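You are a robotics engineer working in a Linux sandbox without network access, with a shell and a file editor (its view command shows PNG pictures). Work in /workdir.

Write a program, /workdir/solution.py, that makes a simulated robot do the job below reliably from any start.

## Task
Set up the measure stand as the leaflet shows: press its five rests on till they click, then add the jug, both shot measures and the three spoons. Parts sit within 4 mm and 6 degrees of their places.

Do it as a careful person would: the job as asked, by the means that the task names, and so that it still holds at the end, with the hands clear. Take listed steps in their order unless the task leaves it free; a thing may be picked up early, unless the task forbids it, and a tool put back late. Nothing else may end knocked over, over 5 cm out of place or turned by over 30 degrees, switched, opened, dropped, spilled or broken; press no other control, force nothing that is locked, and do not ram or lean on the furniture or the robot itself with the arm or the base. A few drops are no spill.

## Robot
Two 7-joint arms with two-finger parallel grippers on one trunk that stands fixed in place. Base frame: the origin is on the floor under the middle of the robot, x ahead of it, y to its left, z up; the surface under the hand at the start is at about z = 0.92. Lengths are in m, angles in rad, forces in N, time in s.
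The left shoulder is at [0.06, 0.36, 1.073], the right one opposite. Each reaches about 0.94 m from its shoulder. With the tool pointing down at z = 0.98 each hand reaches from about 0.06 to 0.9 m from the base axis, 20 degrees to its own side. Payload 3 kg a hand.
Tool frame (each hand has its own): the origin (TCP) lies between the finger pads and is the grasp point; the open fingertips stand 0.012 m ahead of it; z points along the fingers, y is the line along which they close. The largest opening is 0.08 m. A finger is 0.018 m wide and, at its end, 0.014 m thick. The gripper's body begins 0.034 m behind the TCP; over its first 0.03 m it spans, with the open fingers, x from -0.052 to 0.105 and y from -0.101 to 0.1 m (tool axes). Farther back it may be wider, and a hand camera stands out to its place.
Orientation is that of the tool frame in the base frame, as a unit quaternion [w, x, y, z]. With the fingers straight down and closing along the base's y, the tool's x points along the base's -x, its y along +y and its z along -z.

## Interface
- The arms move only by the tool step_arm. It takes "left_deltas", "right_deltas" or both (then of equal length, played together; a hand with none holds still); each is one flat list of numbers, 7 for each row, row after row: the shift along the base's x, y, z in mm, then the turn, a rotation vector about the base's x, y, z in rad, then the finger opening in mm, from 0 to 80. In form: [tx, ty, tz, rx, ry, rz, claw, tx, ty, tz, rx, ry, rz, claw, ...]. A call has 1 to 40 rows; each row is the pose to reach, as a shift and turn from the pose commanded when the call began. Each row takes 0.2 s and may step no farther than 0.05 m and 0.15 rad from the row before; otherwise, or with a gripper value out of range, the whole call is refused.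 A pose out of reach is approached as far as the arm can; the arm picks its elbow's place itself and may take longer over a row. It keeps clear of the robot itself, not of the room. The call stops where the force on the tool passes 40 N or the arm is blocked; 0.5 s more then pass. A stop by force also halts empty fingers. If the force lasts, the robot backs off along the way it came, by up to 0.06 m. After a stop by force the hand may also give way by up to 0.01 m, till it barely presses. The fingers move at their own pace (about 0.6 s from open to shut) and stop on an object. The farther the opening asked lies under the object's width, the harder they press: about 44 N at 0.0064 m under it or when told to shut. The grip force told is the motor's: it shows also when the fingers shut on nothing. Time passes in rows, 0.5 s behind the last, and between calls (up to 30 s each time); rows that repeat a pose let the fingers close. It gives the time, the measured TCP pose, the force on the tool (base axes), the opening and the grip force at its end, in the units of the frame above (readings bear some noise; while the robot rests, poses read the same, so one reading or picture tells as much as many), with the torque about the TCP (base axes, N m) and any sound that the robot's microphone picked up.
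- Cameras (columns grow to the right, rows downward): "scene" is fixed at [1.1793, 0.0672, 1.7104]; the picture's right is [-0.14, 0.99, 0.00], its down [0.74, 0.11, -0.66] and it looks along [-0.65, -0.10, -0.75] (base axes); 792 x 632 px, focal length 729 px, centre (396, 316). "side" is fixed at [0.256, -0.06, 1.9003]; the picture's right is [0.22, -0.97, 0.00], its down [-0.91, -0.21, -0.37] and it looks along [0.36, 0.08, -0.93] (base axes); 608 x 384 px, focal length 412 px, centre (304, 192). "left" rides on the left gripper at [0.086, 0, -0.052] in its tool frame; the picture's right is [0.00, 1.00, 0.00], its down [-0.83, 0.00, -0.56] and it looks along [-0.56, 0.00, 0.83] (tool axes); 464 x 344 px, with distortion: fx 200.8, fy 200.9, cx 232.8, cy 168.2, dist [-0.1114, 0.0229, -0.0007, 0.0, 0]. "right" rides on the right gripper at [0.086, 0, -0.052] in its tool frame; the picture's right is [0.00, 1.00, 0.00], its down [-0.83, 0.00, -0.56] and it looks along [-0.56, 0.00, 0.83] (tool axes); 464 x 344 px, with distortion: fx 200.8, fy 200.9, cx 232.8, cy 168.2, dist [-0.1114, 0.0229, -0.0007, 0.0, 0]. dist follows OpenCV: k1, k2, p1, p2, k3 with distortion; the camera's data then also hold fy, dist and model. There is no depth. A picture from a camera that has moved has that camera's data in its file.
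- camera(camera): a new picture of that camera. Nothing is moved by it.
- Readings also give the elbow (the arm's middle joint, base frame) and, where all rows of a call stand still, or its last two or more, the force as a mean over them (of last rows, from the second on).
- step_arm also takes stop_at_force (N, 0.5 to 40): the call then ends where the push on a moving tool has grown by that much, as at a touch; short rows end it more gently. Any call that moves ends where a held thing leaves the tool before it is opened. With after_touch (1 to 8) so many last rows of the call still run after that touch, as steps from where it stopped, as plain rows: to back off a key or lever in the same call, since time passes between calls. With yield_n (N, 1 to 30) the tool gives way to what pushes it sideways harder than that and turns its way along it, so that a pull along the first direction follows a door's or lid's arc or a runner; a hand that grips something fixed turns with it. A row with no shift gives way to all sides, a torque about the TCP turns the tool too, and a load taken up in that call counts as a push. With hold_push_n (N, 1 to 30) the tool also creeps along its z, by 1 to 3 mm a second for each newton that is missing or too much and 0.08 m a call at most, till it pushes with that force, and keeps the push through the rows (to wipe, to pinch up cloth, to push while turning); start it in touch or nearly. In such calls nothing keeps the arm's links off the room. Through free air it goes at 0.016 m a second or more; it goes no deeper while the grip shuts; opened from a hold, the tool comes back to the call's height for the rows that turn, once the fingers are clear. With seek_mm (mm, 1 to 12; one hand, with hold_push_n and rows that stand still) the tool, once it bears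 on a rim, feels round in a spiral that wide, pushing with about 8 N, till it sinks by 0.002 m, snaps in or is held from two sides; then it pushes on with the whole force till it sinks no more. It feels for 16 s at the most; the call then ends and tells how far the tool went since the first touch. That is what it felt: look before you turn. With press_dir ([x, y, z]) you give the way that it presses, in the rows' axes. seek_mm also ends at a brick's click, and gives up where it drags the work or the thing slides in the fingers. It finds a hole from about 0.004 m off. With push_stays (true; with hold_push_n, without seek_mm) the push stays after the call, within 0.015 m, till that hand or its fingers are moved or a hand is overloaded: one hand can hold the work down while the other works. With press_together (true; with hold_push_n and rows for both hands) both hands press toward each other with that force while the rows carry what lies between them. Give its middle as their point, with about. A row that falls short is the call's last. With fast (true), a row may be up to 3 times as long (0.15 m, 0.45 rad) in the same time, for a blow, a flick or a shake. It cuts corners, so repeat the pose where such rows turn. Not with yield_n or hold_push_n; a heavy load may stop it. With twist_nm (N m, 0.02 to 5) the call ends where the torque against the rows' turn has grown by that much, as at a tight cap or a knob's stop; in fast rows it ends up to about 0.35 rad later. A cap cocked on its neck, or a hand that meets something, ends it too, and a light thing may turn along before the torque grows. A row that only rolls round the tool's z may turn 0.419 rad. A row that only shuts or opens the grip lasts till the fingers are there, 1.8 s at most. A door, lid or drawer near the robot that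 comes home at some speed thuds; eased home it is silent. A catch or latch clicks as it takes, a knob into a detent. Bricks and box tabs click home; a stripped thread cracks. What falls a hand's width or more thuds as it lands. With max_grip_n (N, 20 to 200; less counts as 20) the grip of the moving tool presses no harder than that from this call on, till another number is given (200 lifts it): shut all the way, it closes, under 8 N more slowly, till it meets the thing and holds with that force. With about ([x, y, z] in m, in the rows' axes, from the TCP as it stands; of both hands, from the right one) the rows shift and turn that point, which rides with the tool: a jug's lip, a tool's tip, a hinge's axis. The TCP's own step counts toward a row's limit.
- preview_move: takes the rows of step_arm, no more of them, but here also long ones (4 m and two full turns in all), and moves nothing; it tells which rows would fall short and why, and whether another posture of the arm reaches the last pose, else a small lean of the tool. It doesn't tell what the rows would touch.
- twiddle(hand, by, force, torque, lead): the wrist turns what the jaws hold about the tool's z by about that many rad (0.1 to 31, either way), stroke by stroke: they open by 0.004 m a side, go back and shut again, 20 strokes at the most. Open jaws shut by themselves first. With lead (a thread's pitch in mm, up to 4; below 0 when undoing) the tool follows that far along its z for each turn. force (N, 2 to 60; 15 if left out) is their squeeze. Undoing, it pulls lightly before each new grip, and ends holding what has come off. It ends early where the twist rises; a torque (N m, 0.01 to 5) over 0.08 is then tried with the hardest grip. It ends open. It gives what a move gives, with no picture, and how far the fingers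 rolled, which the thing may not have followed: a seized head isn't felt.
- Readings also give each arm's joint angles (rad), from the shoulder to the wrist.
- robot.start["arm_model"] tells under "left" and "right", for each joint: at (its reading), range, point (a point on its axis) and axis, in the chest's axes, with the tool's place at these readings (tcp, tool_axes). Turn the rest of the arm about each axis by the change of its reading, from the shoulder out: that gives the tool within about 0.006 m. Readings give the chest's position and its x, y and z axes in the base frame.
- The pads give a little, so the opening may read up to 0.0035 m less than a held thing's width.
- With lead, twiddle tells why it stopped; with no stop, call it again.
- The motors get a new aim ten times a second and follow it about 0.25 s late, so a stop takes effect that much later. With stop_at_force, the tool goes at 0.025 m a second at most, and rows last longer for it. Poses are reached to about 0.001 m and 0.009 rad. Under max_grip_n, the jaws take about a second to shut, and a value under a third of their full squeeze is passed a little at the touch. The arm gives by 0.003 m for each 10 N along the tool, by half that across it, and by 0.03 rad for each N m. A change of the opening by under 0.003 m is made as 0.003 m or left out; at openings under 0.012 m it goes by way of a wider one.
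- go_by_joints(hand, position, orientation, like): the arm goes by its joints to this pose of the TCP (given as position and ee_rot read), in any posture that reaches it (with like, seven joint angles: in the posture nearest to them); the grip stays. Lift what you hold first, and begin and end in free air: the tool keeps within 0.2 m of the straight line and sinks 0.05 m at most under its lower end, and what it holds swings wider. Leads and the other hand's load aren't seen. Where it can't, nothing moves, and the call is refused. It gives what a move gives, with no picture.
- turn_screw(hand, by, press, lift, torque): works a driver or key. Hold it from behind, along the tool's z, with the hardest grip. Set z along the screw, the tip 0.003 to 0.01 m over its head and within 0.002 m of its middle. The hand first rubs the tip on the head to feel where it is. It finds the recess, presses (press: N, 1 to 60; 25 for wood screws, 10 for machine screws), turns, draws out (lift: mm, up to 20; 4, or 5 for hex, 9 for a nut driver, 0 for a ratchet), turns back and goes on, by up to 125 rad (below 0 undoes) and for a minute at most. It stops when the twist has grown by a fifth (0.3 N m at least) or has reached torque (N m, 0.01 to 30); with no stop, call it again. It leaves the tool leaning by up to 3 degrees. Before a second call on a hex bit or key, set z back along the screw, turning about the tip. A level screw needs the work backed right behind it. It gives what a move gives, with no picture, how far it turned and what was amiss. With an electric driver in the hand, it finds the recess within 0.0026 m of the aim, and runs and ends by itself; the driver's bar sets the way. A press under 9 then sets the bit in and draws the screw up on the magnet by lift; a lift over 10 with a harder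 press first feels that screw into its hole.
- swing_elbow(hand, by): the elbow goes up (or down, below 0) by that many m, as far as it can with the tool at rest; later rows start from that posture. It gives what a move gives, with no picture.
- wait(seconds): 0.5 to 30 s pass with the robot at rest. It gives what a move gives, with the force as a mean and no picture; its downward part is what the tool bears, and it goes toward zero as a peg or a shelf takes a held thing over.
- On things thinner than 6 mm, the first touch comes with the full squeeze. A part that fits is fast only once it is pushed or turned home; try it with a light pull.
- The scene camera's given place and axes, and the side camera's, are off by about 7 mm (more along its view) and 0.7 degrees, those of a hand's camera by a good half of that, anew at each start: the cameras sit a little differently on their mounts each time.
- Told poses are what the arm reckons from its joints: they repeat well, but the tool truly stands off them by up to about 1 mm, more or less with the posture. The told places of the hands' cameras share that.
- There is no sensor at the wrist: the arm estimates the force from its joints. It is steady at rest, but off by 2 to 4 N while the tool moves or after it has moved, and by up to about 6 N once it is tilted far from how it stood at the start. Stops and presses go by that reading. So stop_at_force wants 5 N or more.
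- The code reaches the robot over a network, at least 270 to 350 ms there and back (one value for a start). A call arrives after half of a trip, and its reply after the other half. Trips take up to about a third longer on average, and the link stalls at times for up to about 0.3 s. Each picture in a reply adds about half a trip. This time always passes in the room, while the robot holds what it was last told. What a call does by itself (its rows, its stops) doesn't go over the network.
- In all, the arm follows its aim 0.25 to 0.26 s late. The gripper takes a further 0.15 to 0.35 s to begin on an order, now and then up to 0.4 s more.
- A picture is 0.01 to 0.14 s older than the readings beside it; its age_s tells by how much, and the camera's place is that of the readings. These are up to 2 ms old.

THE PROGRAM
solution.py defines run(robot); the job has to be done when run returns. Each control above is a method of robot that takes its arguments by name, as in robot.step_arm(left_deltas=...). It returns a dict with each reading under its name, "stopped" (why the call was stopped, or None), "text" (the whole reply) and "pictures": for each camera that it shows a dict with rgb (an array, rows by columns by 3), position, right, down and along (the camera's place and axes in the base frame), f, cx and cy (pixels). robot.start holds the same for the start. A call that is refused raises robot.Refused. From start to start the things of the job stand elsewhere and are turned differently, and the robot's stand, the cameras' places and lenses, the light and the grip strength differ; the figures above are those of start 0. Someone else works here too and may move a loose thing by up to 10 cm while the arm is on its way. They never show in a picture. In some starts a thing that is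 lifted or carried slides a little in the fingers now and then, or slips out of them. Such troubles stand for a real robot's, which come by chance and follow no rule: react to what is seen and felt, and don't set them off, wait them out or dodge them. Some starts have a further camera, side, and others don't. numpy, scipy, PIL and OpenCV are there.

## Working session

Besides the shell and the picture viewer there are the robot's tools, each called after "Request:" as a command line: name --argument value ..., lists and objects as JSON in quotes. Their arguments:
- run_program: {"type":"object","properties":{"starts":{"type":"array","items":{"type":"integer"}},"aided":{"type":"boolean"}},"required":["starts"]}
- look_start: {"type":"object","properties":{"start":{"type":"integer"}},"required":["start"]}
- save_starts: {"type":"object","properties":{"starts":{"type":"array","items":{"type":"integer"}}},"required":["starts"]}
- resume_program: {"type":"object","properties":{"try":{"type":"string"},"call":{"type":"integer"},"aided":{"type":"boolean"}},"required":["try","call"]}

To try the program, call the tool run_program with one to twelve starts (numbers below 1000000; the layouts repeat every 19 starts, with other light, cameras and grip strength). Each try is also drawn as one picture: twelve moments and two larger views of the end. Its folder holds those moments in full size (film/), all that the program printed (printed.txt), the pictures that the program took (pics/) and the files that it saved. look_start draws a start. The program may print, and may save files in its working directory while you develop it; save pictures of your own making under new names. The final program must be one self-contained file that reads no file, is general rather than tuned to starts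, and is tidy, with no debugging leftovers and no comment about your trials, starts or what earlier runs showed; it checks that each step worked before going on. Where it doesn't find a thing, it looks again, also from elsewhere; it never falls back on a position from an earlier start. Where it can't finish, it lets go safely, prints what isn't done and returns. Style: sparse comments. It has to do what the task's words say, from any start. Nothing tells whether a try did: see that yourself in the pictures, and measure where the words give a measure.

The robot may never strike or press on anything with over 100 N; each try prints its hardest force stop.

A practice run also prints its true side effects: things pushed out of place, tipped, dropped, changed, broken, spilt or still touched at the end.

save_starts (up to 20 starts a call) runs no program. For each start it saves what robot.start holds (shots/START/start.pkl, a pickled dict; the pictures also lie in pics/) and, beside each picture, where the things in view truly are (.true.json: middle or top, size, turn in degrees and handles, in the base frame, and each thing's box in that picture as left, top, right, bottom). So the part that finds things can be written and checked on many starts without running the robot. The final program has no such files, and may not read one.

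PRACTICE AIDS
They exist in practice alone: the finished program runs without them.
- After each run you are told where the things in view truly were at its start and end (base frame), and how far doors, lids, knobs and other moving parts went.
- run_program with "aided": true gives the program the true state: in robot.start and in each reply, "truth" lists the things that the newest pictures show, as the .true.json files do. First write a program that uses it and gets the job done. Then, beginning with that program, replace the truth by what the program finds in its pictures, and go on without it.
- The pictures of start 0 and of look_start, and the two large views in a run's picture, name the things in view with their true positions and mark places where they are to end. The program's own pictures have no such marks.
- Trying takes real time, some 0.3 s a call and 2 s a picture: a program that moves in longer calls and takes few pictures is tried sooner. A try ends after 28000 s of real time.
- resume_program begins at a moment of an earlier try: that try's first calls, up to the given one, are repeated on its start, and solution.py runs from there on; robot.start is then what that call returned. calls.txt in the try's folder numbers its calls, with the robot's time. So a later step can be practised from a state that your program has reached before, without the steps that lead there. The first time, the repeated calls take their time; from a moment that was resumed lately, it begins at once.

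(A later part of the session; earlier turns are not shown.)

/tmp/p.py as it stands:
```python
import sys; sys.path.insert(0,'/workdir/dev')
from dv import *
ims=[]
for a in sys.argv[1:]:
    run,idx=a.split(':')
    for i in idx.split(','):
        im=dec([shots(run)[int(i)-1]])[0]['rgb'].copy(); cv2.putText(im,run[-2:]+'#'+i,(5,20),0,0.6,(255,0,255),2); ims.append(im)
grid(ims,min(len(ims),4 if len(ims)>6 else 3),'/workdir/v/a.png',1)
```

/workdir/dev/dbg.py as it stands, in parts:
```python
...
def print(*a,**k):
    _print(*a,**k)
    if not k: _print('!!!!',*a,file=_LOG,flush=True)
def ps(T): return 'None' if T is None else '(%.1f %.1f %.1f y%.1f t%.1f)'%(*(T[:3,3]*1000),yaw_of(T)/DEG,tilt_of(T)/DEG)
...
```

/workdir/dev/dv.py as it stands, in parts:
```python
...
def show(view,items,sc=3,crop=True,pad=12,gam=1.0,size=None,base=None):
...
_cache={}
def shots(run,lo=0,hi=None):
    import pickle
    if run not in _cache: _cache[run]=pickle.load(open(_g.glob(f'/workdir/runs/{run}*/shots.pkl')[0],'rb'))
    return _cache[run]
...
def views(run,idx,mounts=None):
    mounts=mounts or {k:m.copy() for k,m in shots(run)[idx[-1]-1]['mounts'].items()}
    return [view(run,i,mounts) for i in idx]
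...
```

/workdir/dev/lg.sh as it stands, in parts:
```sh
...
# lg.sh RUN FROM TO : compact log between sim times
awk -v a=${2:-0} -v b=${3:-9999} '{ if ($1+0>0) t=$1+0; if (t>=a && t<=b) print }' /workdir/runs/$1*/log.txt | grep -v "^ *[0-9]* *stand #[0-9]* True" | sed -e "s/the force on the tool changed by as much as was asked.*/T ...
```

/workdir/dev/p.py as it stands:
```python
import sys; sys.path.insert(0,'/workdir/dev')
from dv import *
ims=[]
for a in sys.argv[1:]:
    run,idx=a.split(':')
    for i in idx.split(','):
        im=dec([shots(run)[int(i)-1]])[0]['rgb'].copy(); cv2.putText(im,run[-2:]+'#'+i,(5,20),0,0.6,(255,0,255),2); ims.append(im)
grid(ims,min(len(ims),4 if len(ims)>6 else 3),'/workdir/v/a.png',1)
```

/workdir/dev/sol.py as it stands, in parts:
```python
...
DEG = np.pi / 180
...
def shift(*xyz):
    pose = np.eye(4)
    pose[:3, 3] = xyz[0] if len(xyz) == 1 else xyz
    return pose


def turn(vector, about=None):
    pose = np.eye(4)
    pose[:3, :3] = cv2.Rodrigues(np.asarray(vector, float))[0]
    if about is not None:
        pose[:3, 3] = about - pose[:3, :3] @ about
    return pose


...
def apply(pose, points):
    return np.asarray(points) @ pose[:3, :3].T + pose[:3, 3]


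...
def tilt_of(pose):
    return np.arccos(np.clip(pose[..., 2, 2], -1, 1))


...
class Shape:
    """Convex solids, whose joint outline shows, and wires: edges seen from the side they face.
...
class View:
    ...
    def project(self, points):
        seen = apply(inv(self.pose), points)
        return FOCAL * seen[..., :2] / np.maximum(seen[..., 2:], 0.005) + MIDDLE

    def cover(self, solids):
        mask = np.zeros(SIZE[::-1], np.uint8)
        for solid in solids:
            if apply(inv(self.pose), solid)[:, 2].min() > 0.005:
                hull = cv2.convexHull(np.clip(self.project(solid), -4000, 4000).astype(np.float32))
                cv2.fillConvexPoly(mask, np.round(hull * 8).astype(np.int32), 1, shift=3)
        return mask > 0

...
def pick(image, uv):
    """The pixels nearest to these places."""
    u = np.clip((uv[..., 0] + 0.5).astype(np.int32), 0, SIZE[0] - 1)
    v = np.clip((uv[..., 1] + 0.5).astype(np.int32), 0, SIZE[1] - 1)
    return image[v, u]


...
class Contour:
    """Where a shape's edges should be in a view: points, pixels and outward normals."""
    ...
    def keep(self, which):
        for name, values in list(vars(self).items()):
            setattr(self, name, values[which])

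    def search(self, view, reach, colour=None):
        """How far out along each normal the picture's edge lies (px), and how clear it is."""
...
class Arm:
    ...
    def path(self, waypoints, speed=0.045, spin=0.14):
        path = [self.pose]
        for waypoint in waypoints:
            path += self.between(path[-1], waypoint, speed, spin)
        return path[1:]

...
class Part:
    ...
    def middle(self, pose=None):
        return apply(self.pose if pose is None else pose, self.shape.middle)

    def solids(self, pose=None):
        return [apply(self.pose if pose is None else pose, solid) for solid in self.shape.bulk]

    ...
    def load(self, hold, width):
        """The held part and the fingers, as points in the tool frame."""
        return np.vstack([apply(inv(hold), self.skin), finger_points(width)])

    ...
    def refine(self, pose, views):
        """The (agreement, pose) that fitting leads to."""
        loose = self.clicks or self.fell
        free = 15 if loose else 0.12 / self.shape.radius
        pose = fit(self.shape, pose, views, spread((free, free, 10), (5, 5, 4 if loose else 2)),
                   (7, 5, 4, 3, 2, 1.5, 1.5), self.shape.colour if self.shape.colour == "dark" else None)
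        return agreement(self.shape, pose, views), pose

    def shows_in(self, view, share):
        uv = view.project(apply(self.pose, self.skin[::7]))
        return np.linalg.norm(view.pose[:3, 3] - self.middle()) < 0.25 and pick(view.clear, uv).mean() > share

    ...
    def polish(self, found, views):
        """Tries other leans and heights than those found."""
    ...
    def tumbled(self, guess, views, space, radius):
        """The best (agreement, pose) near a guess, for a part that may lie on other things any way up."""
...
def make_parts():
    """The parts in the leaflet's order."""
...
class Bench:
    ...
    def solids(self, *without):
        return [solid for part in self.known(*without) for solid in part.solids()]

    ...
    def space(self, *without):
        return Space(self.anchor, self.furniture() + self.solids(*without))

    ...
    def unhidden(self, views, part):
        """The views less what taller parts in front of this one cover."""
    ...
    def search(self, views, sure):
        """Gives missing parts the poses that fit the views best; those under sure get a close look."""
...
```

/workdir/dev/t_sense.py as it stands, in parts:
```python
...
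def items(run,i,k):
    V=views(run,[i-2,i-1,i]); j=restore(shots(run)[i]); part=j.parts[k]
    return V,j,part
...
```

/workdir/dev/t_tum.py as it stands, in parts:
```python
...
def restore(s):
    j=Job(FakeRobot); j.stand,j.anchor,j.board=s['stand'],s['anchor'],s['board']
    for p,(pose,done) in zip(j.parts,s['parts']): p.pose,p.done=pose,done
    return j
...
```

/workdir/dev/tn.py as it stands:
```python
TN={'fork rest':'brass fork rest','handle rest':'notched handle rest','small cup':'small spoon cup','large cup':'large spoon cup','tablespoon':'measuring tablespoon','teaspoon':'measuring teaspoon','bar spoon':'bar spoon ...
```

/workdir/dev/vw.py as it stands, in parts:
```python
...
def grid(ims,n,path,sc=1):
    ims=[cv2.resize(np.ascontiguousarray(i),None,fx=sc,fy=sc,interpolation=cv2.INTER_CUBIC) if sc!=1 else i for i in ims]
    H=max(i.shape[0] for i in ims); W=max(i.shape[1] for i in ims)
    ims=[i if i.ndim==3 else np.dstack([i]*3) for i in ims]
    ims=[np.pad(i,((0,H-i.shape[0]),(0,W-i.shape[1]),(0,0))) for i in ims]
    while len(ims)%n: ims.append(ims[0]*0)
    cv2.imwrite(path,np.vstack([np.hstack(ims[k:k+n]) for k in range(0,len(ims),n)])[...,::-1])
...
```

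```bash
cd /workdir; cat dev/dv.py | head -70; cat dev/t_tum.py | head -40; cat dev/ed.py
```

```text
import sys; sys.path.insert(0,'/workdir/dev')
from sol import *
from vw import load, grid
def mkviews(S,mounts=None):
    mounts=mounts or {'left':np.eye(4),'right':np.eye(4)}
    V=[]
    for s in S:
        T=np.eye(4); T[:3,:3]=s['R']; T[:3,3]=s['tcp']
        V.append(View(s,s['hand'],T,s.get('gap',0.08),mounts))
    return V
def show(view,items,sc=3,crop=True,pad=12,gam=1.0,size=None,base=None):
    im=(np.clip((view.rgb if base is None else np.dstack([base]*3))*0.85,0,1)**gam*255).astype('uint8').copy()
    im[~view.clear]=(im[~view.clear]*0.7+np.array([0,0,70])).astype('uint8')
    C=[Contour(s,p,view) for s,p in items]
    uv=np.vstack([c.uv for c in C]) if C else np.zeros((0,2))
    x0,y0,x1,y1=0,0,*SIZE
    if crop and len(uv):
        x0,y0=np.maximum(uv.min(0).astype(int)-pad,0); x1,y1=np.minimum(uv.max(0).astype(int)+pad,SIZE)
    if size: sc=min(size[0]/(x1-x0),size[1]/(y1-y0))
    im=cv2.resize(im[y0:y1,x0:x1],None,fx=sc,fy=sc,interpolation=cv2.INTER_CUBIC)
    for p in uv: cv2.circle(im,tuple(np.round(((p-[x0,y0]+0.5)*sc-0.5)*8).astype(int)),8,(255,0,255),-1,cv2.LINE_AA,3)
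    return im
def fitshape(make,p0,obs,free=None,iters=6,calib=False,reaches=(3,3,2,2,1.5,1.5),pw=0.02,colour=None):
    """obs: list of [pose,views,slack]; shape params by finite differences on nearest contour"""
    from scipy.spatial import cKDTree
    p=dict(p0); keys=free or list(p); priors=[o[0] for o in obs]
    for reach in reaches:
        sh=make(**p); alt=[make(**{**p,k:p[k]+0.2}) for k in keys]
        n=len(keys); N=n+6*len(obs)+12; A=np.zeros((N,N)); b=np.zeros(N)
        A[:n,:n]+=np.eye(n)*pw; b[:n]-=pw*np.array([p[k]-p0[k] for k in keys])
        mounts=obs[0][1][0].mounts
        for j,h in enumerate(HANDS):
            a=n+6*len(obs)+6*j; st=spread(.5,5)**-2.0*(1 if calib else 1e9)
            A[a:a+6,a:a+6]+=np.diag(st); b[a:a+6]-=st*offset(np.eye(4),mounts[h])*calib
        res=[]
        for i,(pose,views,slack) in enumerate(obs):
            a=n+6*i; A[a:a+6,a:a+6]+=np.diag(slack**-2.0); b[a:a+6]-=slack**-2.0*offset(priors[i],pose)
            for v in views:
                c=Contour(sh,pose,v,2.0)
                if len(c.uv)<4: continue
                g,s=c.search(v,reach,colour); w=s**2/(1+(g/(0.45*reach))**2)**2
                J=np.zeros((len(g),N))
                for k,al in enumerate(alt):
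                    c2=Contour(al,pose,v,0.5)
                    d,ix=cKDTree(np.c_[c2.points*2000,c2.normal*3]).query(np.c_[c.points*2000,c.normal*3])
                    J[:,k]=((c2.uv[ix]-c.uv)*c.normal).sum(1)/0.2*(d<2)
                J[:,a:a+6]=np.c_[np.cross(c.points-pose[:3,3],c.pull),c.pull]
                m=n+6*len(obs)+6*HANDS.index(v.hand)
                J[:,m:m+6]=-np.c_[np.cross(c.seen,c.pull_seen),c.pull_seen]
                A+=(J.T*w)@J; b+=(J.T*w)@g; res.append((np.sum(w*g*g),np.sum(w),len(w)))
        st=np.linalg.solve(A,b)
        for k,key in enumerate(keys): p[key]+=st[k]
        for i,o in enumerate(obs): o[0]=nudge(o[0],st[n+6*i:n+6*i+6])
        if calib:
            for j,h in enumerate(HANDS):
                a=n+6*len(obs)+6*j; mounts[h]=mounts[h]@nudge(np.eye(4),st[a:a+6])
    r=np.sum(res,0); print('rms',np.sqrt(r[0]/r[1]).round(3),'w',(r[1]/r[2]).round(2),{k:round(float(p[k]),2) for k in keys})
    return p
def ps(T): return '%s yaw %.1f tilt %.1f'%(np.round(T[:3,3]*1000,1),yaw_of(T)/DEG,tilt_of(T)/DEG)
def pm(m): return {h:(np.round(offset(np.eye(4),m[h])[:3]/DEG,2).tolist(),np.round(m[h][:3,3]*1000,2).tolist()) for h in m}
def raw(run,idx,n=4,sc=1,crop=None):
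    S=load(run); ims=[S[i]['rgb'] if crop is None else S[i]['rgb'][crop[1]:crop[3],crop[0]:crop[2]] for i in idx]
    grid(ims,n,'/workdir/v/a.png',sc)
import glob as _g
def loadrun(f):
    import pickle
    S=pickle.load(open(f,'rb')); mounts={k:v.copy() for k,v in S[-1]['mounts'].items()}
    V=mkviews(S,mounts)
    for v,s in zip(V,S): v.tag=s.get('tag'); v.truth=s.get('truth'); v.stand=s.get('stand')
    return V
import sys,time; sys.path.insert(0,'/workdir/dev'); sys.path.insert(0,'/workdir')
from dv import *
from tn import TN
import pickle
class FakeRobot: start=pickle.load(open('/workdir/shots/0/start.pkl','rb'))
def restore(s):
    j=Job(FakeRobot); j.stand,j.anchor,j.board=s['stand'],s['anchor'],s['board']
    for p,(pose,done) in zip(j.parts,s['parts']): p.pose,p.done=pose,done
    return j
def desc(pl):
    if pl.goal is None: return 'SHOVE%s(%.1f)'%(pl.arm.hand[0],pl.cost)
    a=pl.part.pose@pl.hold; b=pl.goal@pl.hold
    return '%s %s%s(%.1f w%d l%d>%d r%d)'%(pl.part.name,'F' if pl.final else 'M',pl.arm.hand[0],pl.cost,pl.width*1000,tilt_of(a@DOWN)/DEG,tilt_of(b@DOWN)/DEG,distance(pl.goal,pl.outcome)[1]/DEG)
def case(a):
    run,k,idx=a; V=views(run,idx); j=restore(V[0].s); part=j.parts[k]; part.fell=True
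    t=[t for s in V for t in s.s['truth'] if t['name']==TN[part.name]][0]
    guess=part.pose if part.pose is not None else j.stand@part.place
    part.pose=None
    guess=shift(np.array(t['centre'])+[0.015,-0.02,0]-part.middle(guess))@guess
    W=[v.without([],[(STAND,j.stand),*((o.shape,o.pose) for o in j.known())]) for v in V]
    t0=time.time(); sc,pose=part.tumbled(guess,W,j.space(),0.05); part.pose=pose; t1=time.time()
    sc2,pose=part.locate(j.unhidden(V,part),j.ground(),j.space(part)); part.pose=pose
    try: pl=desc(j.choose(part))
    except Trouble as e: pl=e
    print(run,part.name,'%.2f %.2f'%(sc,sc2),np.round((part.middle()-t['centre'])*1000),'tilt %.0f/%d'%(tilt_of(pose)/DEG,t['tilt']),'%.0fs %.0fs'%(t1-t0,time.time()-t1),pl,flush=True)
    return [show(v,[(part.shape,pose)],size=(440,300),pad=25) for v in V[:3]]
if __name__=='__main__':
    from multiprocessing import Pool
    C=eval(sys.argv[1])
    grid(sum(Pool(2).map(case,C,1),[]),3,'/workdir/v/a.png',1)
def sub(f,a,b):
    f='/workdir/'+f; s=open(f).read(); assert s.count(a)==1,(f,a,s.count(a)); open(f,'w').write(s.replace(a,b))
def between(f,a,b,new):
    f='/workdir/'+f; s=open(f).read(); i=s.index(a); k=s.index(b,i) if b else len(s); open(f,'w').write(s[:i]+new+s[k:])
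```

```bash
cd /workdir; n=$(grep -n "tablespoon" runs/016_start68/log.txt | head -1 | cut -d: -f1); tail -n +$n runs/016_start68/log.txt | grep -v "stand #[0-9]* True" | sed -e "s/the force on the tool changed by as much as was asked.*/TOUCH/" | cut -c1-160 | head -70
```

```text
 573 examine tablespoon r #75 0.80 (32.1 191.3 1.0 y15.0 t12.5) err[-1, -1, -2] ty-74.0 tt12 
 573 FINAL tablespoon r c13.4 (19.1 227.0 22.1 y109.3 t19.9) -> (34.2 -102.6 52.1 y92.1 t23.2) w15/23 r0
 579   ELBOW right [0.329, -0.2021, 1.168]
!!!! The tablespoon: the fingers missed it
 598 LOSE tablespoon 0.29
 598 examine tablespoon r #79 0.29 None  
 598 MISSING tablespoon ['tablespoon']
 633 examine? tablespoon l #86 0.70 (8.3 190.7 2.0 y-5.4 t13.0) err[1, 1, -1] ty-95.0 tt12 
 633 search #86 board (-168.9 -129.0 -2.2 y-0.1 t0.2) ta te ba si do ju
 654 examine tablespoon r #89 0.77 (6.9 189.1 0.7 y-5.4 t12.0) err[-1, -1, -2] ty-95.0 tt12 
 654 FINAL tablespoon r c8.0 (7.0 226.9 22.2 y88.4 t18.5) -> (34.7 -102.6 52.2 y91.8 t20.7) w15/23 r0
 676     . r {} (34.4 -102.9 86.7 y92.1 t20.8) F [-0.5, -2.0, -0.1] the held thing left the tool; the commanded pose is now the measured o  
 676 FELL tablespoon (37.4 -135.5 58.0 y0.2 t0.5)
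 676 LOSE tablespoon 0.77
!!!! The tablespoon: it slipped out of the fingers
 679 MISSING tablespoon ['tablespoon']
 704   tumbled tablespoon #97 0 0.70 (4.4 -102.0 14.1 y-78.3 t2.0) err[-1, 0, 0] ty-169.0 tt1 1s
 704 examine? tablespoon r #97 0.70 (4.4 -102.0 14.1 y-78.3 t2.0) err[-1, 0, 0] ty-169.0 tt1 astray 6.6 78.4
 704 search #97 board (-169.5 -127.0 -2.0 y-0.1 t0.1) ta te ba si do ju
!!!! The tablespoon: there is no room to take hold of it
 715 examine tablespoon r #100 0.72 (3.6 -102.6 53.9 y26.4 t178.2) err[-1, 0, 18] ty-169.0 tt1 astray 6.7 178.2
 715 MOVE tablespoon r c17.0 (3.7 -102.6 50.1 y-78.8 t36.1) -> (-306.4 -34.9 52.9 y74.0 t68.4) w40/51 r75
 722   hover #101  0.28 err[-1, 0, 18] ty-169.0 tt1
!!!! The tablespoon: the fingers missed it
 745 examine tablespoon r #104 0.74 (3.2 -101.5 13.8 y-78.9 t2.1) err[-1, 0, -1] ty-169.0 tt0 astray 6.9 78.9
!!!! The tablespoon: there is no room to take hold of it
 755 examine tablespoon r #107 0.76 (3.3 -101.8 53.8 y-55.0 t178.1) err[-1, 0, 18] ty-169.0 tt0 astray 6.7 178.3
 755 MOVE tablespoon r c17.0 (3.4 -101.9 51.5 y-78.9 t36.9) -> (-307.1 -30.1 52.9 y79.8 t68.4) w40/51 r75
 762   hover #108  0.28 err[-1, 0, 18] ty-169.0 tt0
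!!!! The tablespoon: the fingers missed it
 790 examine tablespoon r #111 0.75 (3.4 -101.5 13.7 y-78.9 t2.4) err[-1, 0, -1] ty-169.0 tt0 astray 6.8 78.9
!!!! The tablespoon: there is no room to take hold of it
 800   tumbled tablespoon #114 0 0.70 (3.3 -102.2 14.0 y-78.8 t0.6) err[-1, 0, -1] ty-169.0 tt0 1s
 800 examine tablespoon r #114 0.76 (3.3 -102.1 53.7 y-37.4 t178.8) err[-1, 0, 18] ty-169.0 tt0 astray 6.5 178.9
 800 MOVE tablespoon r c17.0 (3.4 -102.2 49.9 y-78.9 t36.1) -> (-306.4 -35.5 52.9 y73.1 t68.3) w40/51 r75
 808   hover #115  0.27 err[-1, 0, 18] ty-169.0 tt0
 820     . r {} (2.1 -100.8 50.9 y-79.0 t36.1) F [-5.6, -0.8, 4.9]  pop 
!!!! The tablespoon: the fingers missed it
 831   tumbled tablespoon #118 0 0.80 (17.2 -103.0 55.0 y174.8 t169.8) err[-4, -3, 17] ty-160.0 tt8 1s
 831 examine tablespoon r #118 0.80 (17.2 -103.0 55.0 y174.8 t169.8) err[-4, -3, 17] ty-160.0 tt8 astray 18.7 179.5
 831 MOVE tablespoon r c19.6 (17.5 -102.7 52.8 y-72.9 t30.6) -> (-345.7 -74.1 52.8 y-35.7 t68.1) w40/51 r75
!!!! The tablespoon: the fingers missed it
 866 examine tablespoon r #122 0.84 (17.1 -102.9 55.0 y172.2 t169.9) err[-4, -3, 17] ty-160.0 tt8 astray 18.7 179.3
 866 MOVE tablespoon r c21.1 (17.3 -102.6 52.7 y-72.9 t30.8) -> (-345.3 -74.2 52.8 y-35.1 t68.1) w40/51 r75
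!!!! The tablespoon: the fingers missed it
 900 examine tablespoon r #126 0.85 (17.1 -103.0 55.1 y175.6 t169.8) err[-4, -3, 18] ty-160.0 tt8 astray 18.6 179.6
 900 MOVE tablespoon r c22.5 (76.5 -78.4 54.1 y22.7 t32.5) -> (-326.8 -39.9 41.9 y-42.0 t54.1) w15/21 r88
 923   held #128 gap 13.7 0.11/0.40 err[6, -16, 5] ty-180.0 tt81 SLID t103 err[4, -11, 0] ty-180.0 tt81
 923 ASIDE tablespoon (-355.7 -41.5 107.7 y-8.7 t103.0)
!!!! The tablespoon: it slid in the fingers
 940   tumbled tablespoon #131 0 0.26 (-334.4 -51.5 19.2 y-177.3 t95.1) err[3, -149, 3] ty157.0 tt180 1s
 940 LOSE tablespoon 0.26
 940 examine tablespoon r #131 0.26 None  
 940 MISSING tablespoon ['tablespoon']
 973   tumbled tablespoon #138 0 0.45 (-368.2 73.4 18.7 y-138.2 t174.5) err[3, -1, 0] ty157.0 tt180 1s
 973 examine? tablespoon l #138 0.45 None  
 995   tumbled tablespoon #141 0 0.48 (-54.1 -23.3 29.6 y-2.4 t109.2) err[274, -48, 17] ty157.0 tt180 2s
 995 examine? tablespoon r #141 0.48 None  
1006   tumbled tablespoon #144 0 0.48 (-174.6 19.2 9.8 y177.5 t134.1) err[157, -76, -8] ty157.0 tt180 1s
1006 examine? tablespoon r #144 0.48 None  
1019   tumbled tablespoon #147 0 0.45 (-185.0 -258.0 25.0 y-53.4 t106.1) err[140, -297, 38] ty157.0 tt180 1s
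1019 examine? tablespoon r #147 0.45 None  
1032   tumbled tablespoon #150 0 0.39 (-443.5 -63.7 -1.8 y7.6 t93.9) err[-114, -93, -17] ty157.0 tt180 1s
1032 examine? tablespoon r #150 0.40 None  
1032 search #150 board (-172.9 -125.0 -1.6 y-0.8 t0.1) ta? te ba si do ju
1044   tumbled tablespoon #153 0.05 0.30 (-326.2 -92.1 18.7 y43.3 t101.5) err[1, -127, -11] ty157.0 tt180 6s
1058   tumbled tablespoon #156 0 0.25 (-325.9 -89.2 19.7 y55.8 t97.2) err[1, -129, -15] ty157.0 tt180 1s
1058 examine? tablespoon r #156 0.25 None  
1161   tumbled tablespoon #186 0 0.45 (-370.4 70.9 20.0 y-116.3 t173.5) err[2, -1, 2] ty157.0 tt180 2s
1161 examine? tablespoon l #186 0.45 None  
```

```bash
cd /workdir; python3 dev/p.py 016_start68:76,79,97,100,118,138
```

```text
(no output)
```

View /workdir/v/a.png

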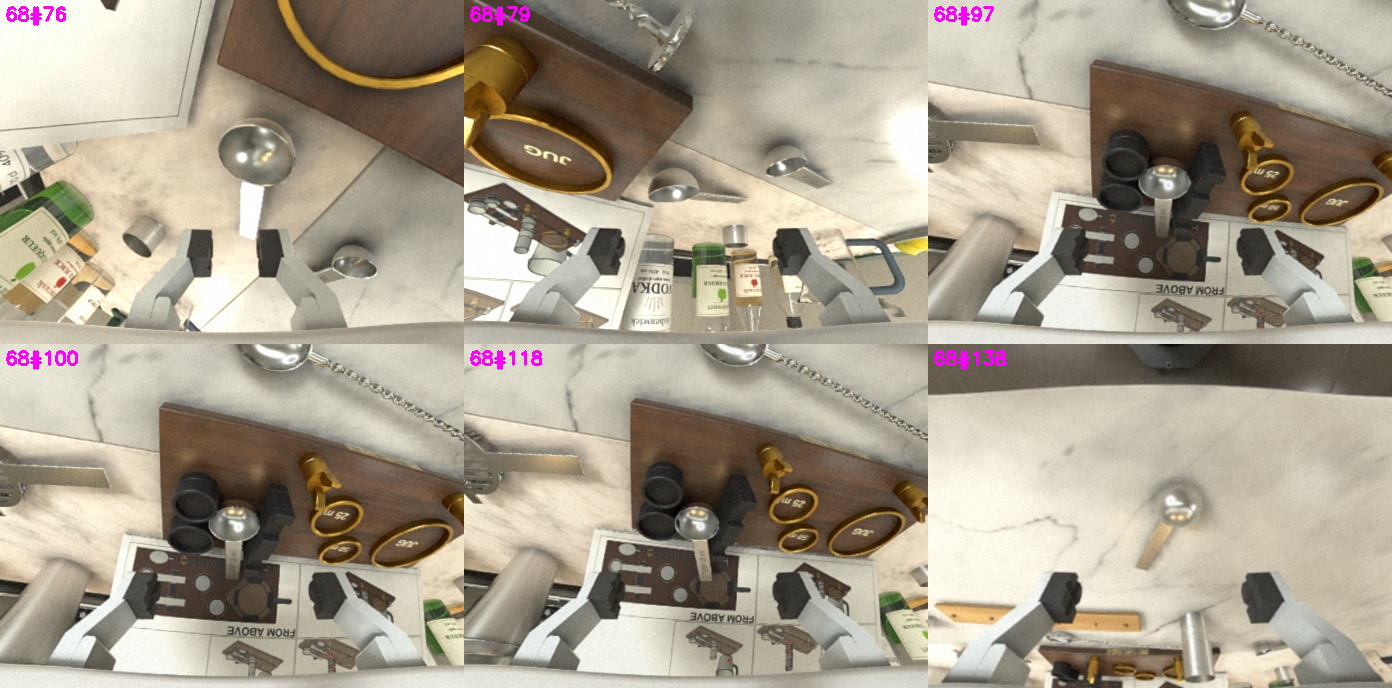

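```bash
cd /workdir; tail -n +70 dev/dv.py; cat > dev/t_jug.py <<'E'
import sys,glob; sys.path.insert(0,'/workdir/dev')
from dv import *
import pickle
for f in sorted(glob.glob('/workdir/runs/01[0-9]_*/shots.pkl')):
    S=pickle.load(open(f,'rb'))
    for i,s in enumerate(S):
        if s.get('tag')=='check_hold:jug' and s['truth'] and S[i-1]['tag']!='check_hold:jug':
            t=[t for t in s['truth'] if t['name']=='measuring jug']
            if not t: continue
            t=t[0]; yaw=t['yaw']+90
            Rz=turn(Z*yaw*DEG)[:3,:3]; c=Rz.T@s['R'][:,1]; p=Rz.T@(s['tcp']-np.array(t['centre']))
            if c@p<0: c=-c
            print(f.split('/')[-2],i+1,'closing from handle %.1f'%(np.arctan2(c[0],c[1])/DEG),'slope %.1f'%(np.arcsin(c[2])/DEG),np.round(p*1000,1),t['tilt'],'gap %.1f'%(s['gap']*1000))
E
OMP_NUM_THREADS=1 python3 dev/t_jug.py
```

```text
    return V
def mosaic(V,h,step=0.0015):
    L=[v.from_above(v.rgb,TABLE+h) for v in V]
    im=sum(a*w[...,None] for a,w in L)/(sum(w for _,w in L)[...,None]+1e-3)
    return (np.clip(im*0.85,0,1)*255).astype('uint8')[::-1,::-1]
from vw import dec
_cache={}
def shots(run,lo=0,hi=None):
    import pickle
    if run not in _cache: _cache[run]=pickle.load(open(_g.glob(f'/workdir/runs/{run}*/shots.pkl')[0],'rb'))
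    return _cache[run]
def view(run,i,mounts=None):
    """i as in the log: #i is the i-th picture (1-based)"""
    s=dec([shots(run)[i-1]])[0]; v=mkviews([s],mounts or {k:m.copy() for k,m in s['mounts'].items()})[0]; v.s=s; return v
def views(run,idx,mounts=None):
    mounts=mounts or {k:m.copy() for k,m in shots(run)[idx[-1]-1]['mounts'].items()}
    return [view(run,i,mounts) for i in idx]
def pics(run,idx,n=4,sc=0.8,crop=None):
    ims=[]
    for i in idx:
        im=dec([shots(run)[i-1]])[0]['rgb'].copy()
        if crop: im=im[crop[1]:crop[3],crop[0]:crop[2]].copy()
        cv2.putText(im,str(i),(5,20),0,0.6,(255,0,255),2); ims.append(im)
    grid(ims,n,'/workdir/v/a.png',sc)
015_start51 286 closing from handle 36.4 slope -6.2 [25.6 13.9 42.3] 1 gap 3.4
015_start53 134 closing from handle -90.0 slope -6.4 [-45.3 -23.4  43.5] 1 gap 2.9
015_start56 108 closing from handle 36.5 slope -6.3 [27.  14.  43.2] 1 gap 3.3
015_start56 114 closing from handle 35.4 slope -6.6 [25.9 14.7 43.5] 1 gap 3.5
015_start58 156 closing from handle -37.3 slope -6.7 [-27.4  13.7  41.4] 1 gap 3.1
016_start61 122 closing from handle -38.1 slope -6.5 [-27.2  13.2  43.6] 1 gap 3.0
016_start62 125 closing from handle 37.6 slope -6.5 [26.7 13.1 42.7] 1 gap 3.3
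016_start63 109 closing from handle -37.9 slope -6.7 [-26.4  14.5  42.1] 1 gap 3.1
016_start64 156 closing from handle 38.2 slope -6.5 [28.6 13.2 42.4] 1 gap 3.0
016_start65 121 closing from handle -117.2 slope -6.7 [-40.  -46.1  42.5] 1 gap 3.2
016_start66 108 closing from handle -35.7 slope -6.6 [-25.8  13.7  41.3] 1 gap 3.6
016_start69 115 closing from handle 37.0 slope -6.8 [26.1 14.4 42.8] 1 gap 3.3
016_start70 186 closing from handle 39.0 slope -6.8 [27.7 12.9 41.8] 1 gap 2.7
016_start70 192 closing from handle 38.9 slope -6.4 [25.8 14.7 46.3] 3 gap 2.7
016_start70 198 closing from handle 36.9 slope -6.4 [26.7 13.6 41.4] 1 gap 3.1
016_start70 204 closing from handle 37.0 slope -6.7 [25.9 13.6 42.6] 1 gap 3.5
016_start70 210 closing from handle 37.1 slope -6.6 [27.  13.6 43.1] 1 gap 3.1
016_start71 128 closing from handle 36.9 slope -6.5 [26.1 14.9 42.3] 1 gap 3.2
```

```bash
cd /workdir; cat > /tmp/t.py <<'E'
import sys; sys.path.insert(0,'/workdir/dev')
from t_tum import *
print([t for t in shots('016_start62')[124]['truth'] if 'jug' in t['name']])
ims=[]
for run,idx,k in (('016_start68',[136,137,138],5),('016_start68',[98,99,100],5)):
    V=views(run,idx); j=restore(V[0].s); part=j.parts[k]; part.fell=True
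    t=[t for s in V for t in s.s['truth'] if t['name']==TN[part.name]][0]; print(t)
    U=j.unhidden(V,part)
    sc,pose=part.tumbled(part.pose,U,j.space(part),0); print(sc,ps(pose))
    tw=part.refine(pose@turn(Y*np.pi,part.shape.pivot),U); print(tw[0],ps(tw[1]))
    ims+=[show(v,[(part.shape,pose)],size=(440,300),pad=25) for v in U[:3]]
    if idx[0]==98: ims+=[show(v,[(part.shape,tw[1])],size=(440,300),pad=25) for v in U[:3]]
grid(ims,3,'/workdir/v/a.png',1)
E
OMP_NUM_THREADS=1 python3 /tmp/t.py
```

```text
[{'name': 'measuring jug', 'centre': [0.654, 0.132, 1.014], 'size': [0.149, 0.099, 0.108], 'yaw': -88.0, 'tilt': 1, 'foot_top_z': [0.958, 1.07]}]
{'name': 'measuring tablespoon', 'centre': [0.399, -0.042, 0.93], 'size': [0.111, 0.039, 0.021], 'yaw': 157.0, 'tilt': 180, 'foot_top_z': [0.92, 0.941]}
0.4112613384589286 [364.2 -29.7 934.9] yaw 151.9 tilt 171.5
0.3585475448624062 [371.  -24.3 894.8] yaw -111.8 tilt 14.5
{'name': 'measuring tablespoon', 'centre': [0.776, -0.196, 0.945], 'size': [0.111, 0.039, 0.021], 'yaw': -169.0, 'tilt': 1, 'foot_top_z': [0.934, 0.957]}
0.7188795467247332 [ 740.9 -202.1  932.4] yaw -78.7 tilt 3.0
0.7207727787311219 [ 740.2 -203.4  973.2] yaw 60.3 tilt 178.6
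```

View /workdir/v/a.png

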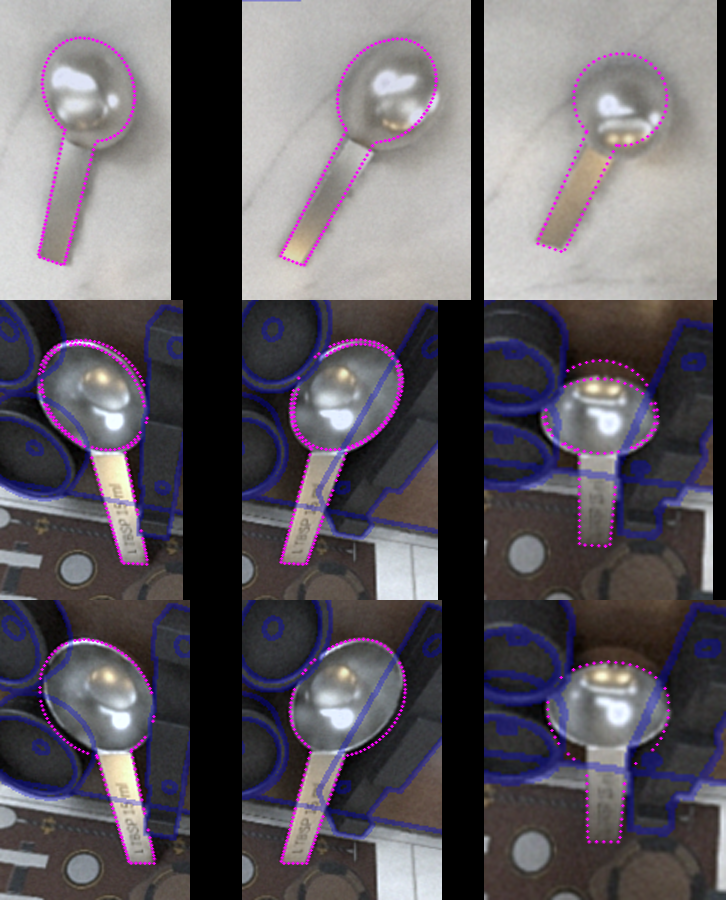

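```bash
cd /workdir; cat > dev/t_face.py <<'E'
import sys,glob,pickle; sys.path.insert(0,'/workdir/dev')
from t_tum import *
import dv
def features(part,pose,V):
    up=pose@turn(Y*np.pi*(pose[2,2]<0),part.shape.pivot); down=up@turn(Y*np.pi,part.shape.pivot)
    rim=Shape([part.shape.wires[0][0]*[1.04,1.04,1]]); f=c=0; tx=[]
    for v in V:
        con=Contour(rim,up,v,1.5)
        con.keep(pick(v.cover([apply(down,part.shape.solids[0])]),con.uv+2.5*con.normal))
        if len(con.uv)>3:
            g,s=con.search(v,1.5); f+=(s*np.exp(-(g/1.5)**2)).sum(); c+=len(g)
        r=part.shape.solids[0][:,0].max(); d=part.shape.pivot[2]; L=part.shape.corners[:,1].max()
        P=np.array([(x,y,d) for x in (-0.002,0,0.002) for y in np.arange(r+0.012,L-0.008,0.0007)])
        uv=v.project(apply(up,P)); ok=pick(v.clear,uv)
        g=v.rgb.mean(2); hp=np.abs(cv2.GaussianBlur(g,(0,0),0.6)-cv2.GaussianBlur(g,(0,0),1.4))/(g+0.1)
        if ok.sum()>20: tx.append(pick(hp,uv[ok]).mean())
    return f/(c+10),c,np.round(np.array(tx)*1000).astype(int)
def one(f):
    run=f.split('/')[-2]; S=shots(run); out=[]; i=0; nup=0
    while i<len(S)-3:
        s=S[i]; i+=1
        if 'parts' not in s or not s['tag'].startswith('examine:') or s['tag'][8:] not in ('tablespoon','teaspoon') or not s['truth']: continue
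        if not(S[i]['tag']==S[i+1]['tag']==s['tag']): continue
        idx=[i,i+1,i+2]; i+=2
        k=5 if 'table' in s['tag'] else 6
        j=restore(s); part=j.parts[k]; pose=S[i]['parts'][k][0]
        if pose is None: pose=part.pose
        t=[t for t in s['truth'] if t['name']==TN[part.name]]
        if not t or pose is None: continue
        t=t[0]
        if np.linalg.norm((part.middle(pose)-t['centre'])[:2])>0.012: continue
        if t['tilt']<30 and (abs(t['tilt']-11)<3 or t['foot_top_z'][0]<0.922):
            nup+=1
            if nup>1: continue
        V=views(run,idx); part.fell=True; part.pose=pose; U=j.unhidden(V,part)
        a=part.refine(pose,U); b=part.refine(pose@turn(Y*np.pi,part.shape.pivot),U)
        if a[1][2,2]<0: a,b=b,a
        fa=features(part,a[1],U)
        out.append((t['tilt'],'%s #%d %s tt%d z%.0f up %.2f down %.2f arc %.2f n%d text %s'%(run[2:],idx[-1],part.name[:3],t['tilt'],t['foot_top_z'][0]*1000-920,a[0],b[0],*fa)))
    dv._cache.clear()
    return out
if __name__=='__main__':
    from multiprocessing import Pool
    R=sorted(sum(Pool(2).map(one,sorted(glob.glob('/workdir/runs/01[56]_*/shots.pkl')),1),[]))
    for t,l in R: print(l)
E
OMP_NUM_THREADS=1 python3 dev/t_face.py > /tmp/face.txt; wc -l /tmp/face.txt; awk '{print}' /tmp/face.txt | awk 'NR%2==0 || $4!~/tt([0-9]|1[0-9])$/' | head -90
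```

```text
66 /tmp/face.txt
5_start48 #123 tea tt0 z29 up 0.79 down 0.82 arc 0.58 n44 text [45 48 35]
5_start51 #211 tab tt0 z24 up 0.79 down 0.72 arc 0.62 n117 text [41 42 24]
5_start53 #84 tab tt0 z24 up 0.78 down 0.75 arc 0.59 n104 text [40 41 19]
5_start56 #66 tab tt0 z24 up 0.77 down 0.73 arc 0.67 n98 text [54 36 31]
5_start58 #112 tab tt0 z24 up 0.72 down 0.67 arc 0.59 n95 text [27 27 22]
6_start60 #67 tab tt0 z24 up 0.80 down 0.75 arc 0.59 n107 text [38 37 32]
6_start61 #85 tab tt0 z24 up 0.74 down 0.69 arc 0.66 n127 text [32 31 27]
6_start62 #83 tab tt0 z24 up 0.81 down 0.74 arc 0.64 n93 text [48 26 36]
6_start63 #71 tab tt0 z24 up 0.71 down 0.68 arc 0.69 n103 text [45 40 58]
6_start64 #115 tea tt0 z29 up 0.82 down 0.84 arc 0.59 n41 text [48 49 31]
6_start65 #83 tab tt0 z24 up 0.73 down 0.68 arc 0.66 n101 text [22 24 30]
6_start66 #70 tab tt0 z24 up 0.78 down 0.74 arc 0.63 n117 text [39 41 22]
6_start67 #78 tab tt0 z24 up 0.80 down 0.76 arc 0.68 n112 text [56 56 35]
6_start68 #104 tab tt0 z14 up 0.74 down 0.76 arc 0.63 n79 text [35 31 20]
6_start68 #111 tab tt0 z14 up 0.74 down 0.77 arc 0.67 n76 text [33 35 19]
6_start69 #70 tab tt0 z24 up 0.79 down 0.79 arc 0.64 n108 text [63 63 44]
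6_start70 #108 tab tt0 z24 up 0.80 down 0.79 arc 0.69 n111 text [72 56 58]
6_start71 #86 tab tt0 z24 up 0.75 down 0.71 arc 0.64 n101 text [55 43 35]
6_start68 #100 tab tt1 z14 up 0.71 down 0.72 arc 0.67 n138 text [38 34 24]
6_start68 #118 tab tt8 z13 up 0.79 down 0.79 arc 0.59 n77 text [36 34 24]
6_start68 #126 tab tt8 z13 up 0.78 down 0.85 arc 0.58 n73 text [38 38 22]
5_start48 #110 tab tt12 z-17 up 0.72 down 0.68 arc 0.65 n128 text [ 8 14 38]
5_start50 #175 tab tt12 z-17 up 0.73 down 0.63 arc 0.67 n143 text [35 34 30]
5_start53 #79 tab tt12 z-17 up 0.69 down 0.64 arc 0.63 n140 text [31 29 33]
5_start56 #61 tab tt12 z-17 up 0.76 down 0.69 arc 0.62 n130 text [39 44 26]
5_start58 #107 tab tt12 z-17 up 0.67 down 0.60 arc 0.62 n133 text [25 27 20]
6_start60 #62 tab tt12 z-17 up 0.72 down 0.65 arc 0.68 n120 text [30 24 33]
6_start62 #78 tab tt12 z-17 up 0.73 down 0.65 arc 0.72 n132 text [34 41 28]
6_start64 #92 tab tt12 z-17 up 0.76 down 0.70 arc 0.62 n111 text [38 42 29]
6_start66 #65 tab tt12 z-17 up 0.72 down 0.67 arc 0.67 n120 text [40 29 28]
6_start68 #75 tab tt12 z-17 up 0.81 down 0.66 arc 0.66 n130 text [33 27 54]
6_start70 #103 tab tt12 z-17 up 0.77 down 0.64 arc 0.72 n142 text [48 45 43]
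5_start59 #79 tab tt32 z18 up 0.29 down 0.41 arc 0.26 n98 text [43 96 98]
```

```bash
cd /workdir; cat > dev/t_face2.py <<'E'
import sys,glob,pickle; sys.path.insert(0,'/workdir/dev')
from t_face import *
def one(f):
    run=f.split('/')[-2]; S=shots(run); out=[]; P=make_parts()
    for k in (5,6):
        part=P[k]; part.fell=True; groups={}
        for i,s in enumerate(S):
            for t in s['truth'] or []:
                if t['name']==TN[part.name] and t['tilt']>140 and s['gap']>0.02:
                    d=np.linalg.norm(s['position']-np.array(t['centre']))
                    if d<0.2: groups.setdefault((tuple(t['centre']),t['tilt']),[]).append((i+1,t))
        for key,g in groups.items():
            t=g[0][1]; idx=[i for i,_ in g]
            pose=turn(Z*(t['yaw']+90)*DEG)@turn(Y*np.pi); pose=shift(np.array(t['centre'])-part.middle(pose))@pose
            V=views(run,idx); part.pose=pose; V=[v for v in V if part.shows_in(v,0.7)]
            for a0 in range(0,min(len(V)-1,6),3):
                U=V[a0:a0+3]
                b=part.polish(part.refine(pose,U),U); a=part.refine(b[1]@turn(Y*np.pi,part.shape.pivot),U)
                out.append('%s #%d %s tt%d z%.0f up %.2f down %.2f t%.0f arc %.2f n%d text %s'%(run[2:],idx[a0],part.name[:3],t['tilt'],t['foot_top_z'][0]*1000-920,a[0],b[0],tilt_of(b[1])/DEG,*features(part,a[1],U)))
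    dv._cache.clear()
    return out
if __name__=='__main__':
    from multiprocessing import Pool
    for l in sum(Pool(2).map(one,sorted(glob.glob('/workdir/runs/01[3456]_*/shots.pkl')),1),[]): print(l)
E
OMP_NUM_THREADS=1 python3 dev/t_face2.py; sort -k10,10 /tmp/face.txt | awk '{print $11}' | sort -n | head -5
```

```text
3_start38 #84 tab tt161 z17 up 0.51 down 0.69 t163 arc 0.24 n154 text [2 1 2]
3_start38 #88 tab tt161 z17 up 0.51 down 0.71 t163 arc 0.19 n172 text [2 2 3]
6_start68 #129 tab tt180 z0 up 0.39 down 0.46 t179 arc 0.26 n131 text [5 4 4]
6_start68 #138 tab tt180 z0 up 0.42 down 0.49 t177 arc 0.26 n113 text [5 5 4]
0.26
0.53
0.55
0.56
0.56
```

```bash
cd /workdir; grep -H "pop" runs/*/log.txt | cut -c1-200 | head -20; grep -h " \. " runs/01[3-6]*/log.txt | grep -oE "(snap|click|pop|thud|crack|clink)[a-z]*" | sort | uniq -c; python3 - <<'E'
import sys; sys.path.insert(0,'/workdir/dev')
from dv import *
S=shots('016_start68')
for i in (113,117,122):
    print(i,[(t['name'][:9],t['centre'],t['tilt'],t['yaw']) for t in S[i]['truth'] if 'cup' in t['name'] or 'handle' in t['name']])
E
```

```text
runs/015_start55/log.txt: 944     . r {} (36.5 -134.8 28.9 y8.2 t0.7) F [2.1, 0.4, -1.3] the force on the tool passed its limit at 40 N (the readings are from  pop 
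runs/016_start68/log.txt: 820     . r {} (2.1 -100.8 50.9 y-79.0 t36.1) F [-5.6, -0.8, 4.9]  pop 
      2 pop
    158 snap
113 [('large spo', [0.774, -0.235, 0.943], 0, -139.0), ('small spo', [0.727, -0.235, 0.945], 0, -139.0), ('notched h', [0.751, -0.175, 0.951], 0, -90.0)]
117 [('large spo', [0.777, -0.235, 0.943], 0, -139.0), ('small spo', [0.73, -0.235, 0.945], 0, -138.0), ('notched h', [0.753, -0.173, 0.953], 7, -89.0)]
122 [('large spo', [0.777, -0.235, 0.943], 0, -139.0), ('small spo', [0.73, -0.235, 0.945], 0, -138.0), ('notched h', [0.753, -0.173, 0.953], 7, -89.0)]
```

```bash
cd /workdir; cat dev/sum.sh; dev/sum.sh 016 | cut -c1-260; n=$(grep -n "missed" runs/016_start64/log.txt | head -1 | cut -d: -f1); tail -n +$((n-4)) runs/016_start64/log.txt | grep -v "stand #[0-9]* True" | sed -e "s/the force on the tool changed by as much as was asked.*/TOUCH/" | cut -c1-150 | head -30
```

```text
#!/bin/bash
# sum.sh RUN : troubles and oddities per start
for d in /workdir/runs/$1*; do echo "== $(basename $d) $(tail -1 $d/log.txt) T$(grep -c 'FINAL\|MOVE\|SHOVE' $d/log.txt)"; grep "^!!!!\|DOUBT\|EASE\|LOSE\|ELBOW\|choose\|limit\|Error" $d/log.txt | grep -v "stand is set up" | sed -e 's/^!!!! //; s/^ *//' | cut -c1-${W:-70} | uniq | head -${N:-8} | tr '\n' ';'; echo; done
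== 016_start60 1524 end real 1743 cpu 192 pics 249 T12
681   EASE;802 LOSE jug 0.72;The jug: it slipped out of the fingers;Stopped: the jug is not to be found;Not done: jug;
== 016_start61 1008 end real 1262 cpu 85 pics 131 T16
201   ELBOW left [0.3248, 0.2051, 1.184];649   ELBOW right [0.269, -0.1289, 1.1699];947   EASE;
== 016_start62 1076 end real 1293 cpu 74 pics 134 T16
566 LOSE large cup 0.88;The large cup: it slipped out of the fingers;1002   EASE;
== 016_start63  879 end real 1123 cpu 69 pics 118 T13
534   ELBOW left [0.317, 0.19, 1.1799];702   EASE;803   EASE;
== 016_start64 1296 end real 1408 cpu 92 pics 164 T20
The fork rest: the fingers missed it;271     . l {} (-152.4 43.8 24.1 y-124.4 t36.0) F [-4.4, 1.9, 3.9] the;The fork rest: the fingers missed it;564   ELBOW left [0.2668, 0.1339, 1.1859];The handle rest: the fingers met something on the way down;The handle res
== 016_start65 1601 end real 1826 cpu 211 pics 272 T15
346 LOSE handle rest 0.84;The handle rest: it slipped out of the fingers;647   ELBOW left [0.323, 0.2011, 1.183];875   EASE;947 LOSE jug 0.65;Stopped: the jug is not to be found;Not done: jug;
== 016_start66 2100 end real 2313 cpu 318 pics 376 T13
697   EASE;813   EASE;846 LOSE jug 0.70;The jug: there is no room to take hold of it;1393 LOSE jug 0.39;_from(arm, tour[1:]);if r['time']>_CAP: raise RuntimeError('time cap');RuntimeError: time cap;
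== 016_start67 2100 end real 2424 cpu 382 pics 257 T28
The bar spoon: the fingers met something on the way down;734 LOSE bar spoon 0.76;922 LOSE bar spoon 0.78;1093 LOSE bar spoon 0.76;1270 LOSE bar spoon 0.78;1445 LOSE bar spoon 0.76;1620 LOSE bar spoon 0.76;1792 LOSE bar spoon 0.77;
== 016_start68 1931 end real 2100 cpu 280 pics 317 T31
560     . r {} (37.4 -134.7 28.9 y18.1 t0.9) F [-0.7, -1.4, 1.0] the f;579   ELBOW right [0.329, -0.2021, 1.168];The tablespoon: the fingers missed it;598 LOSE tablespoon 0.29;676 LOSE tablespoon 0.77;The tablespoon: it slipped out of the fingers;The tablespoo
== 016_start69  901 end real 1125 cpu 71 pics 124 T14
788 LOSE jug 0.69;The jug: it slipped out of the fingers;841   EASE;
== 016_start70 2102 end real 2357 cpu 192 pics 286 T28
192 LOSE fork rest 0.81;The fork rest: it slipped out of the fingers;The fork rest: the fingers missed it;314 LOSE fork rest 0.80;The fork rest: it slipped out of the fingers;665 LOSE handle rest 0.92;The handle rest: it slipped out of the fingers;The bar spoo
== 016_start71 1064 end real 1271 cpu 73 pics 136 T17
656     . r {} (37.3 -134.8 29.6 y3.6 t0.8) F [2.3, 1.2, -0.2] the for;
 180     . r {'hold_push_n': 30} (-52.3 89.3 53.2 y-0.1 t0.6) F [-8.0, -4.8, 28.2]  snap 
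 181   pressed [-0.  -0.4  0.3] 1.4
 205 examine fork rest l #34 0.70 (-134.6 29.5 8.9 y-133.1 t88.7) err[0, -1, 1] ty54.0 tt90 
 205 MOVE fork rest l c9.4 (-149.8 40.4 20.6 y-126.3 t36.1) -> (-300.2 160.2 19.7 y-50.8 t34.7) w38/50 r1
!!!! The fork rest: the fingers missed it
 249 examine fork rest l #38 0.77 (-137.4 34.1 9.0 y-114.9 t89.3) err[0, -1, 0] ty-125.0 tt90 
 249 MOVE fork rest l c10.5 (-152.9 44.7 20.5 y-124.6 t36.1) -> (-299.9 79.9 19.7 y130.6 t35.3) w38/50 r1
 271     . l {} (-152.4 43.8 24.1 y-124.4 t36.0) F [-4.4, 1.9, 3.9] the force on the tool passed its limit at 40 N (the readings are from   
!!!! The fork rest: the fingers missed it
 287 examine fork rest l #42 0.75 (-139.5 34.7 9.8 y-114.3 t91.1) err[0, -1, 1] ty-123.0 tt90 
 310 examine fork rest r #45 0.82 (-139.3 36.2 8.2 y-114.9 t89.3) err[1, 1, 0] ty-123.0 tt90 
 318 MOVE fork rest l c12.8 (-155.1 46.5 19.6 y-123.4 t31.1) -> (-299.9 79.9 19.6 y131.8 t30.3) w38/50 r1
!!!! The fork rest: the fingers missed it
 368 examine fork rest r #49 0.79 (-144.9 38.4 8.7 y-114.3 t90.0) err[0, 1, 0] ty-123.0 tt90 
 368 MOVE fork rest r c7.7 (-160.8 48.7 20.0 y57.0 t31.1) -> (-300.0 160.0 19.6 y57.1 t31.0) w38/50 r0
!!!! The fork rest: the fingers missed it
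 407 examine fork rest r #53 0.83 (-147.5 43.6 8.8 y-91.7 t90.5) err[0, 1, 0] ty-120.0 tt90 
 407 MOVE fork rest r c9.7 (-166.7 54.4 19.9 y-29.4 t36.0) -> (-303.0 80.7 19.8 y-14.4 t36.0) w17/23 r1
 440     . r {'stop_at_force': 6} (-302.4 80.8 19.9 y-14.6 t36.0) F [-1.1, -1.4, 3.3] TOUCH
 452 examine fork rest r #58 0.78 (-283.7 70.5 7.8 y-101.0 t89.7) err[0, 1, -1] ty-110.0 tt90 
 452 MOVE fork rest r c6.4 (-304.3 78.2 17.8 y-20.4 t31.0) -> (-332.6 146.2 23.3 y39.6 t54.5) w17/29 r4
 481     . r {'stop_at_force': 6} (-332.8 146.2 24.2 y39.5 t54.7) F [-2.3, -2.5, 1.1] TOUCH
 495 examine fork rest r #63 0.83 (-338.2 142.0 0.1 y136.7 t0.4) err[0, 1, -1] ty-131.0 tt0 
 495 FINAL fork rest r c0.4 (-338.4 142.3 39.0 y136.7 t0.4) -> (-52.0 -60.0 52.9 y0.0 t0.0) w6/18 r0
 525     . r {'stop_at_force': 7} (-51.6 -59.7 54.9 y-0.5 t0.4) F [0.2, -0.7, 1.0] TOUCH
 528     . r {'hold_push_n': 30} (-51.7 -60.3 53.6 y-0.4 t0.5) F [-9.9, -3.1, 29.3]  snap 
 529   pressed [ 0.3 -0.3  0.7] 1.0
 554 examine handle rest l #68 0.82 (-165.0 -253.8 15.3 y177.6 t87.6) err[0, -1, 0] ty-30.0 tt90 
 554 MOVE handle rest l c5.8 (-163.1 -212.6 26.8 y-92.6 t20.6) -> (-333.3 115.7 42.7 y-32.4 t62.9) w28/33 r4
 564   ELBOW left [0.2668, 0.1339, 1.1859]
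```

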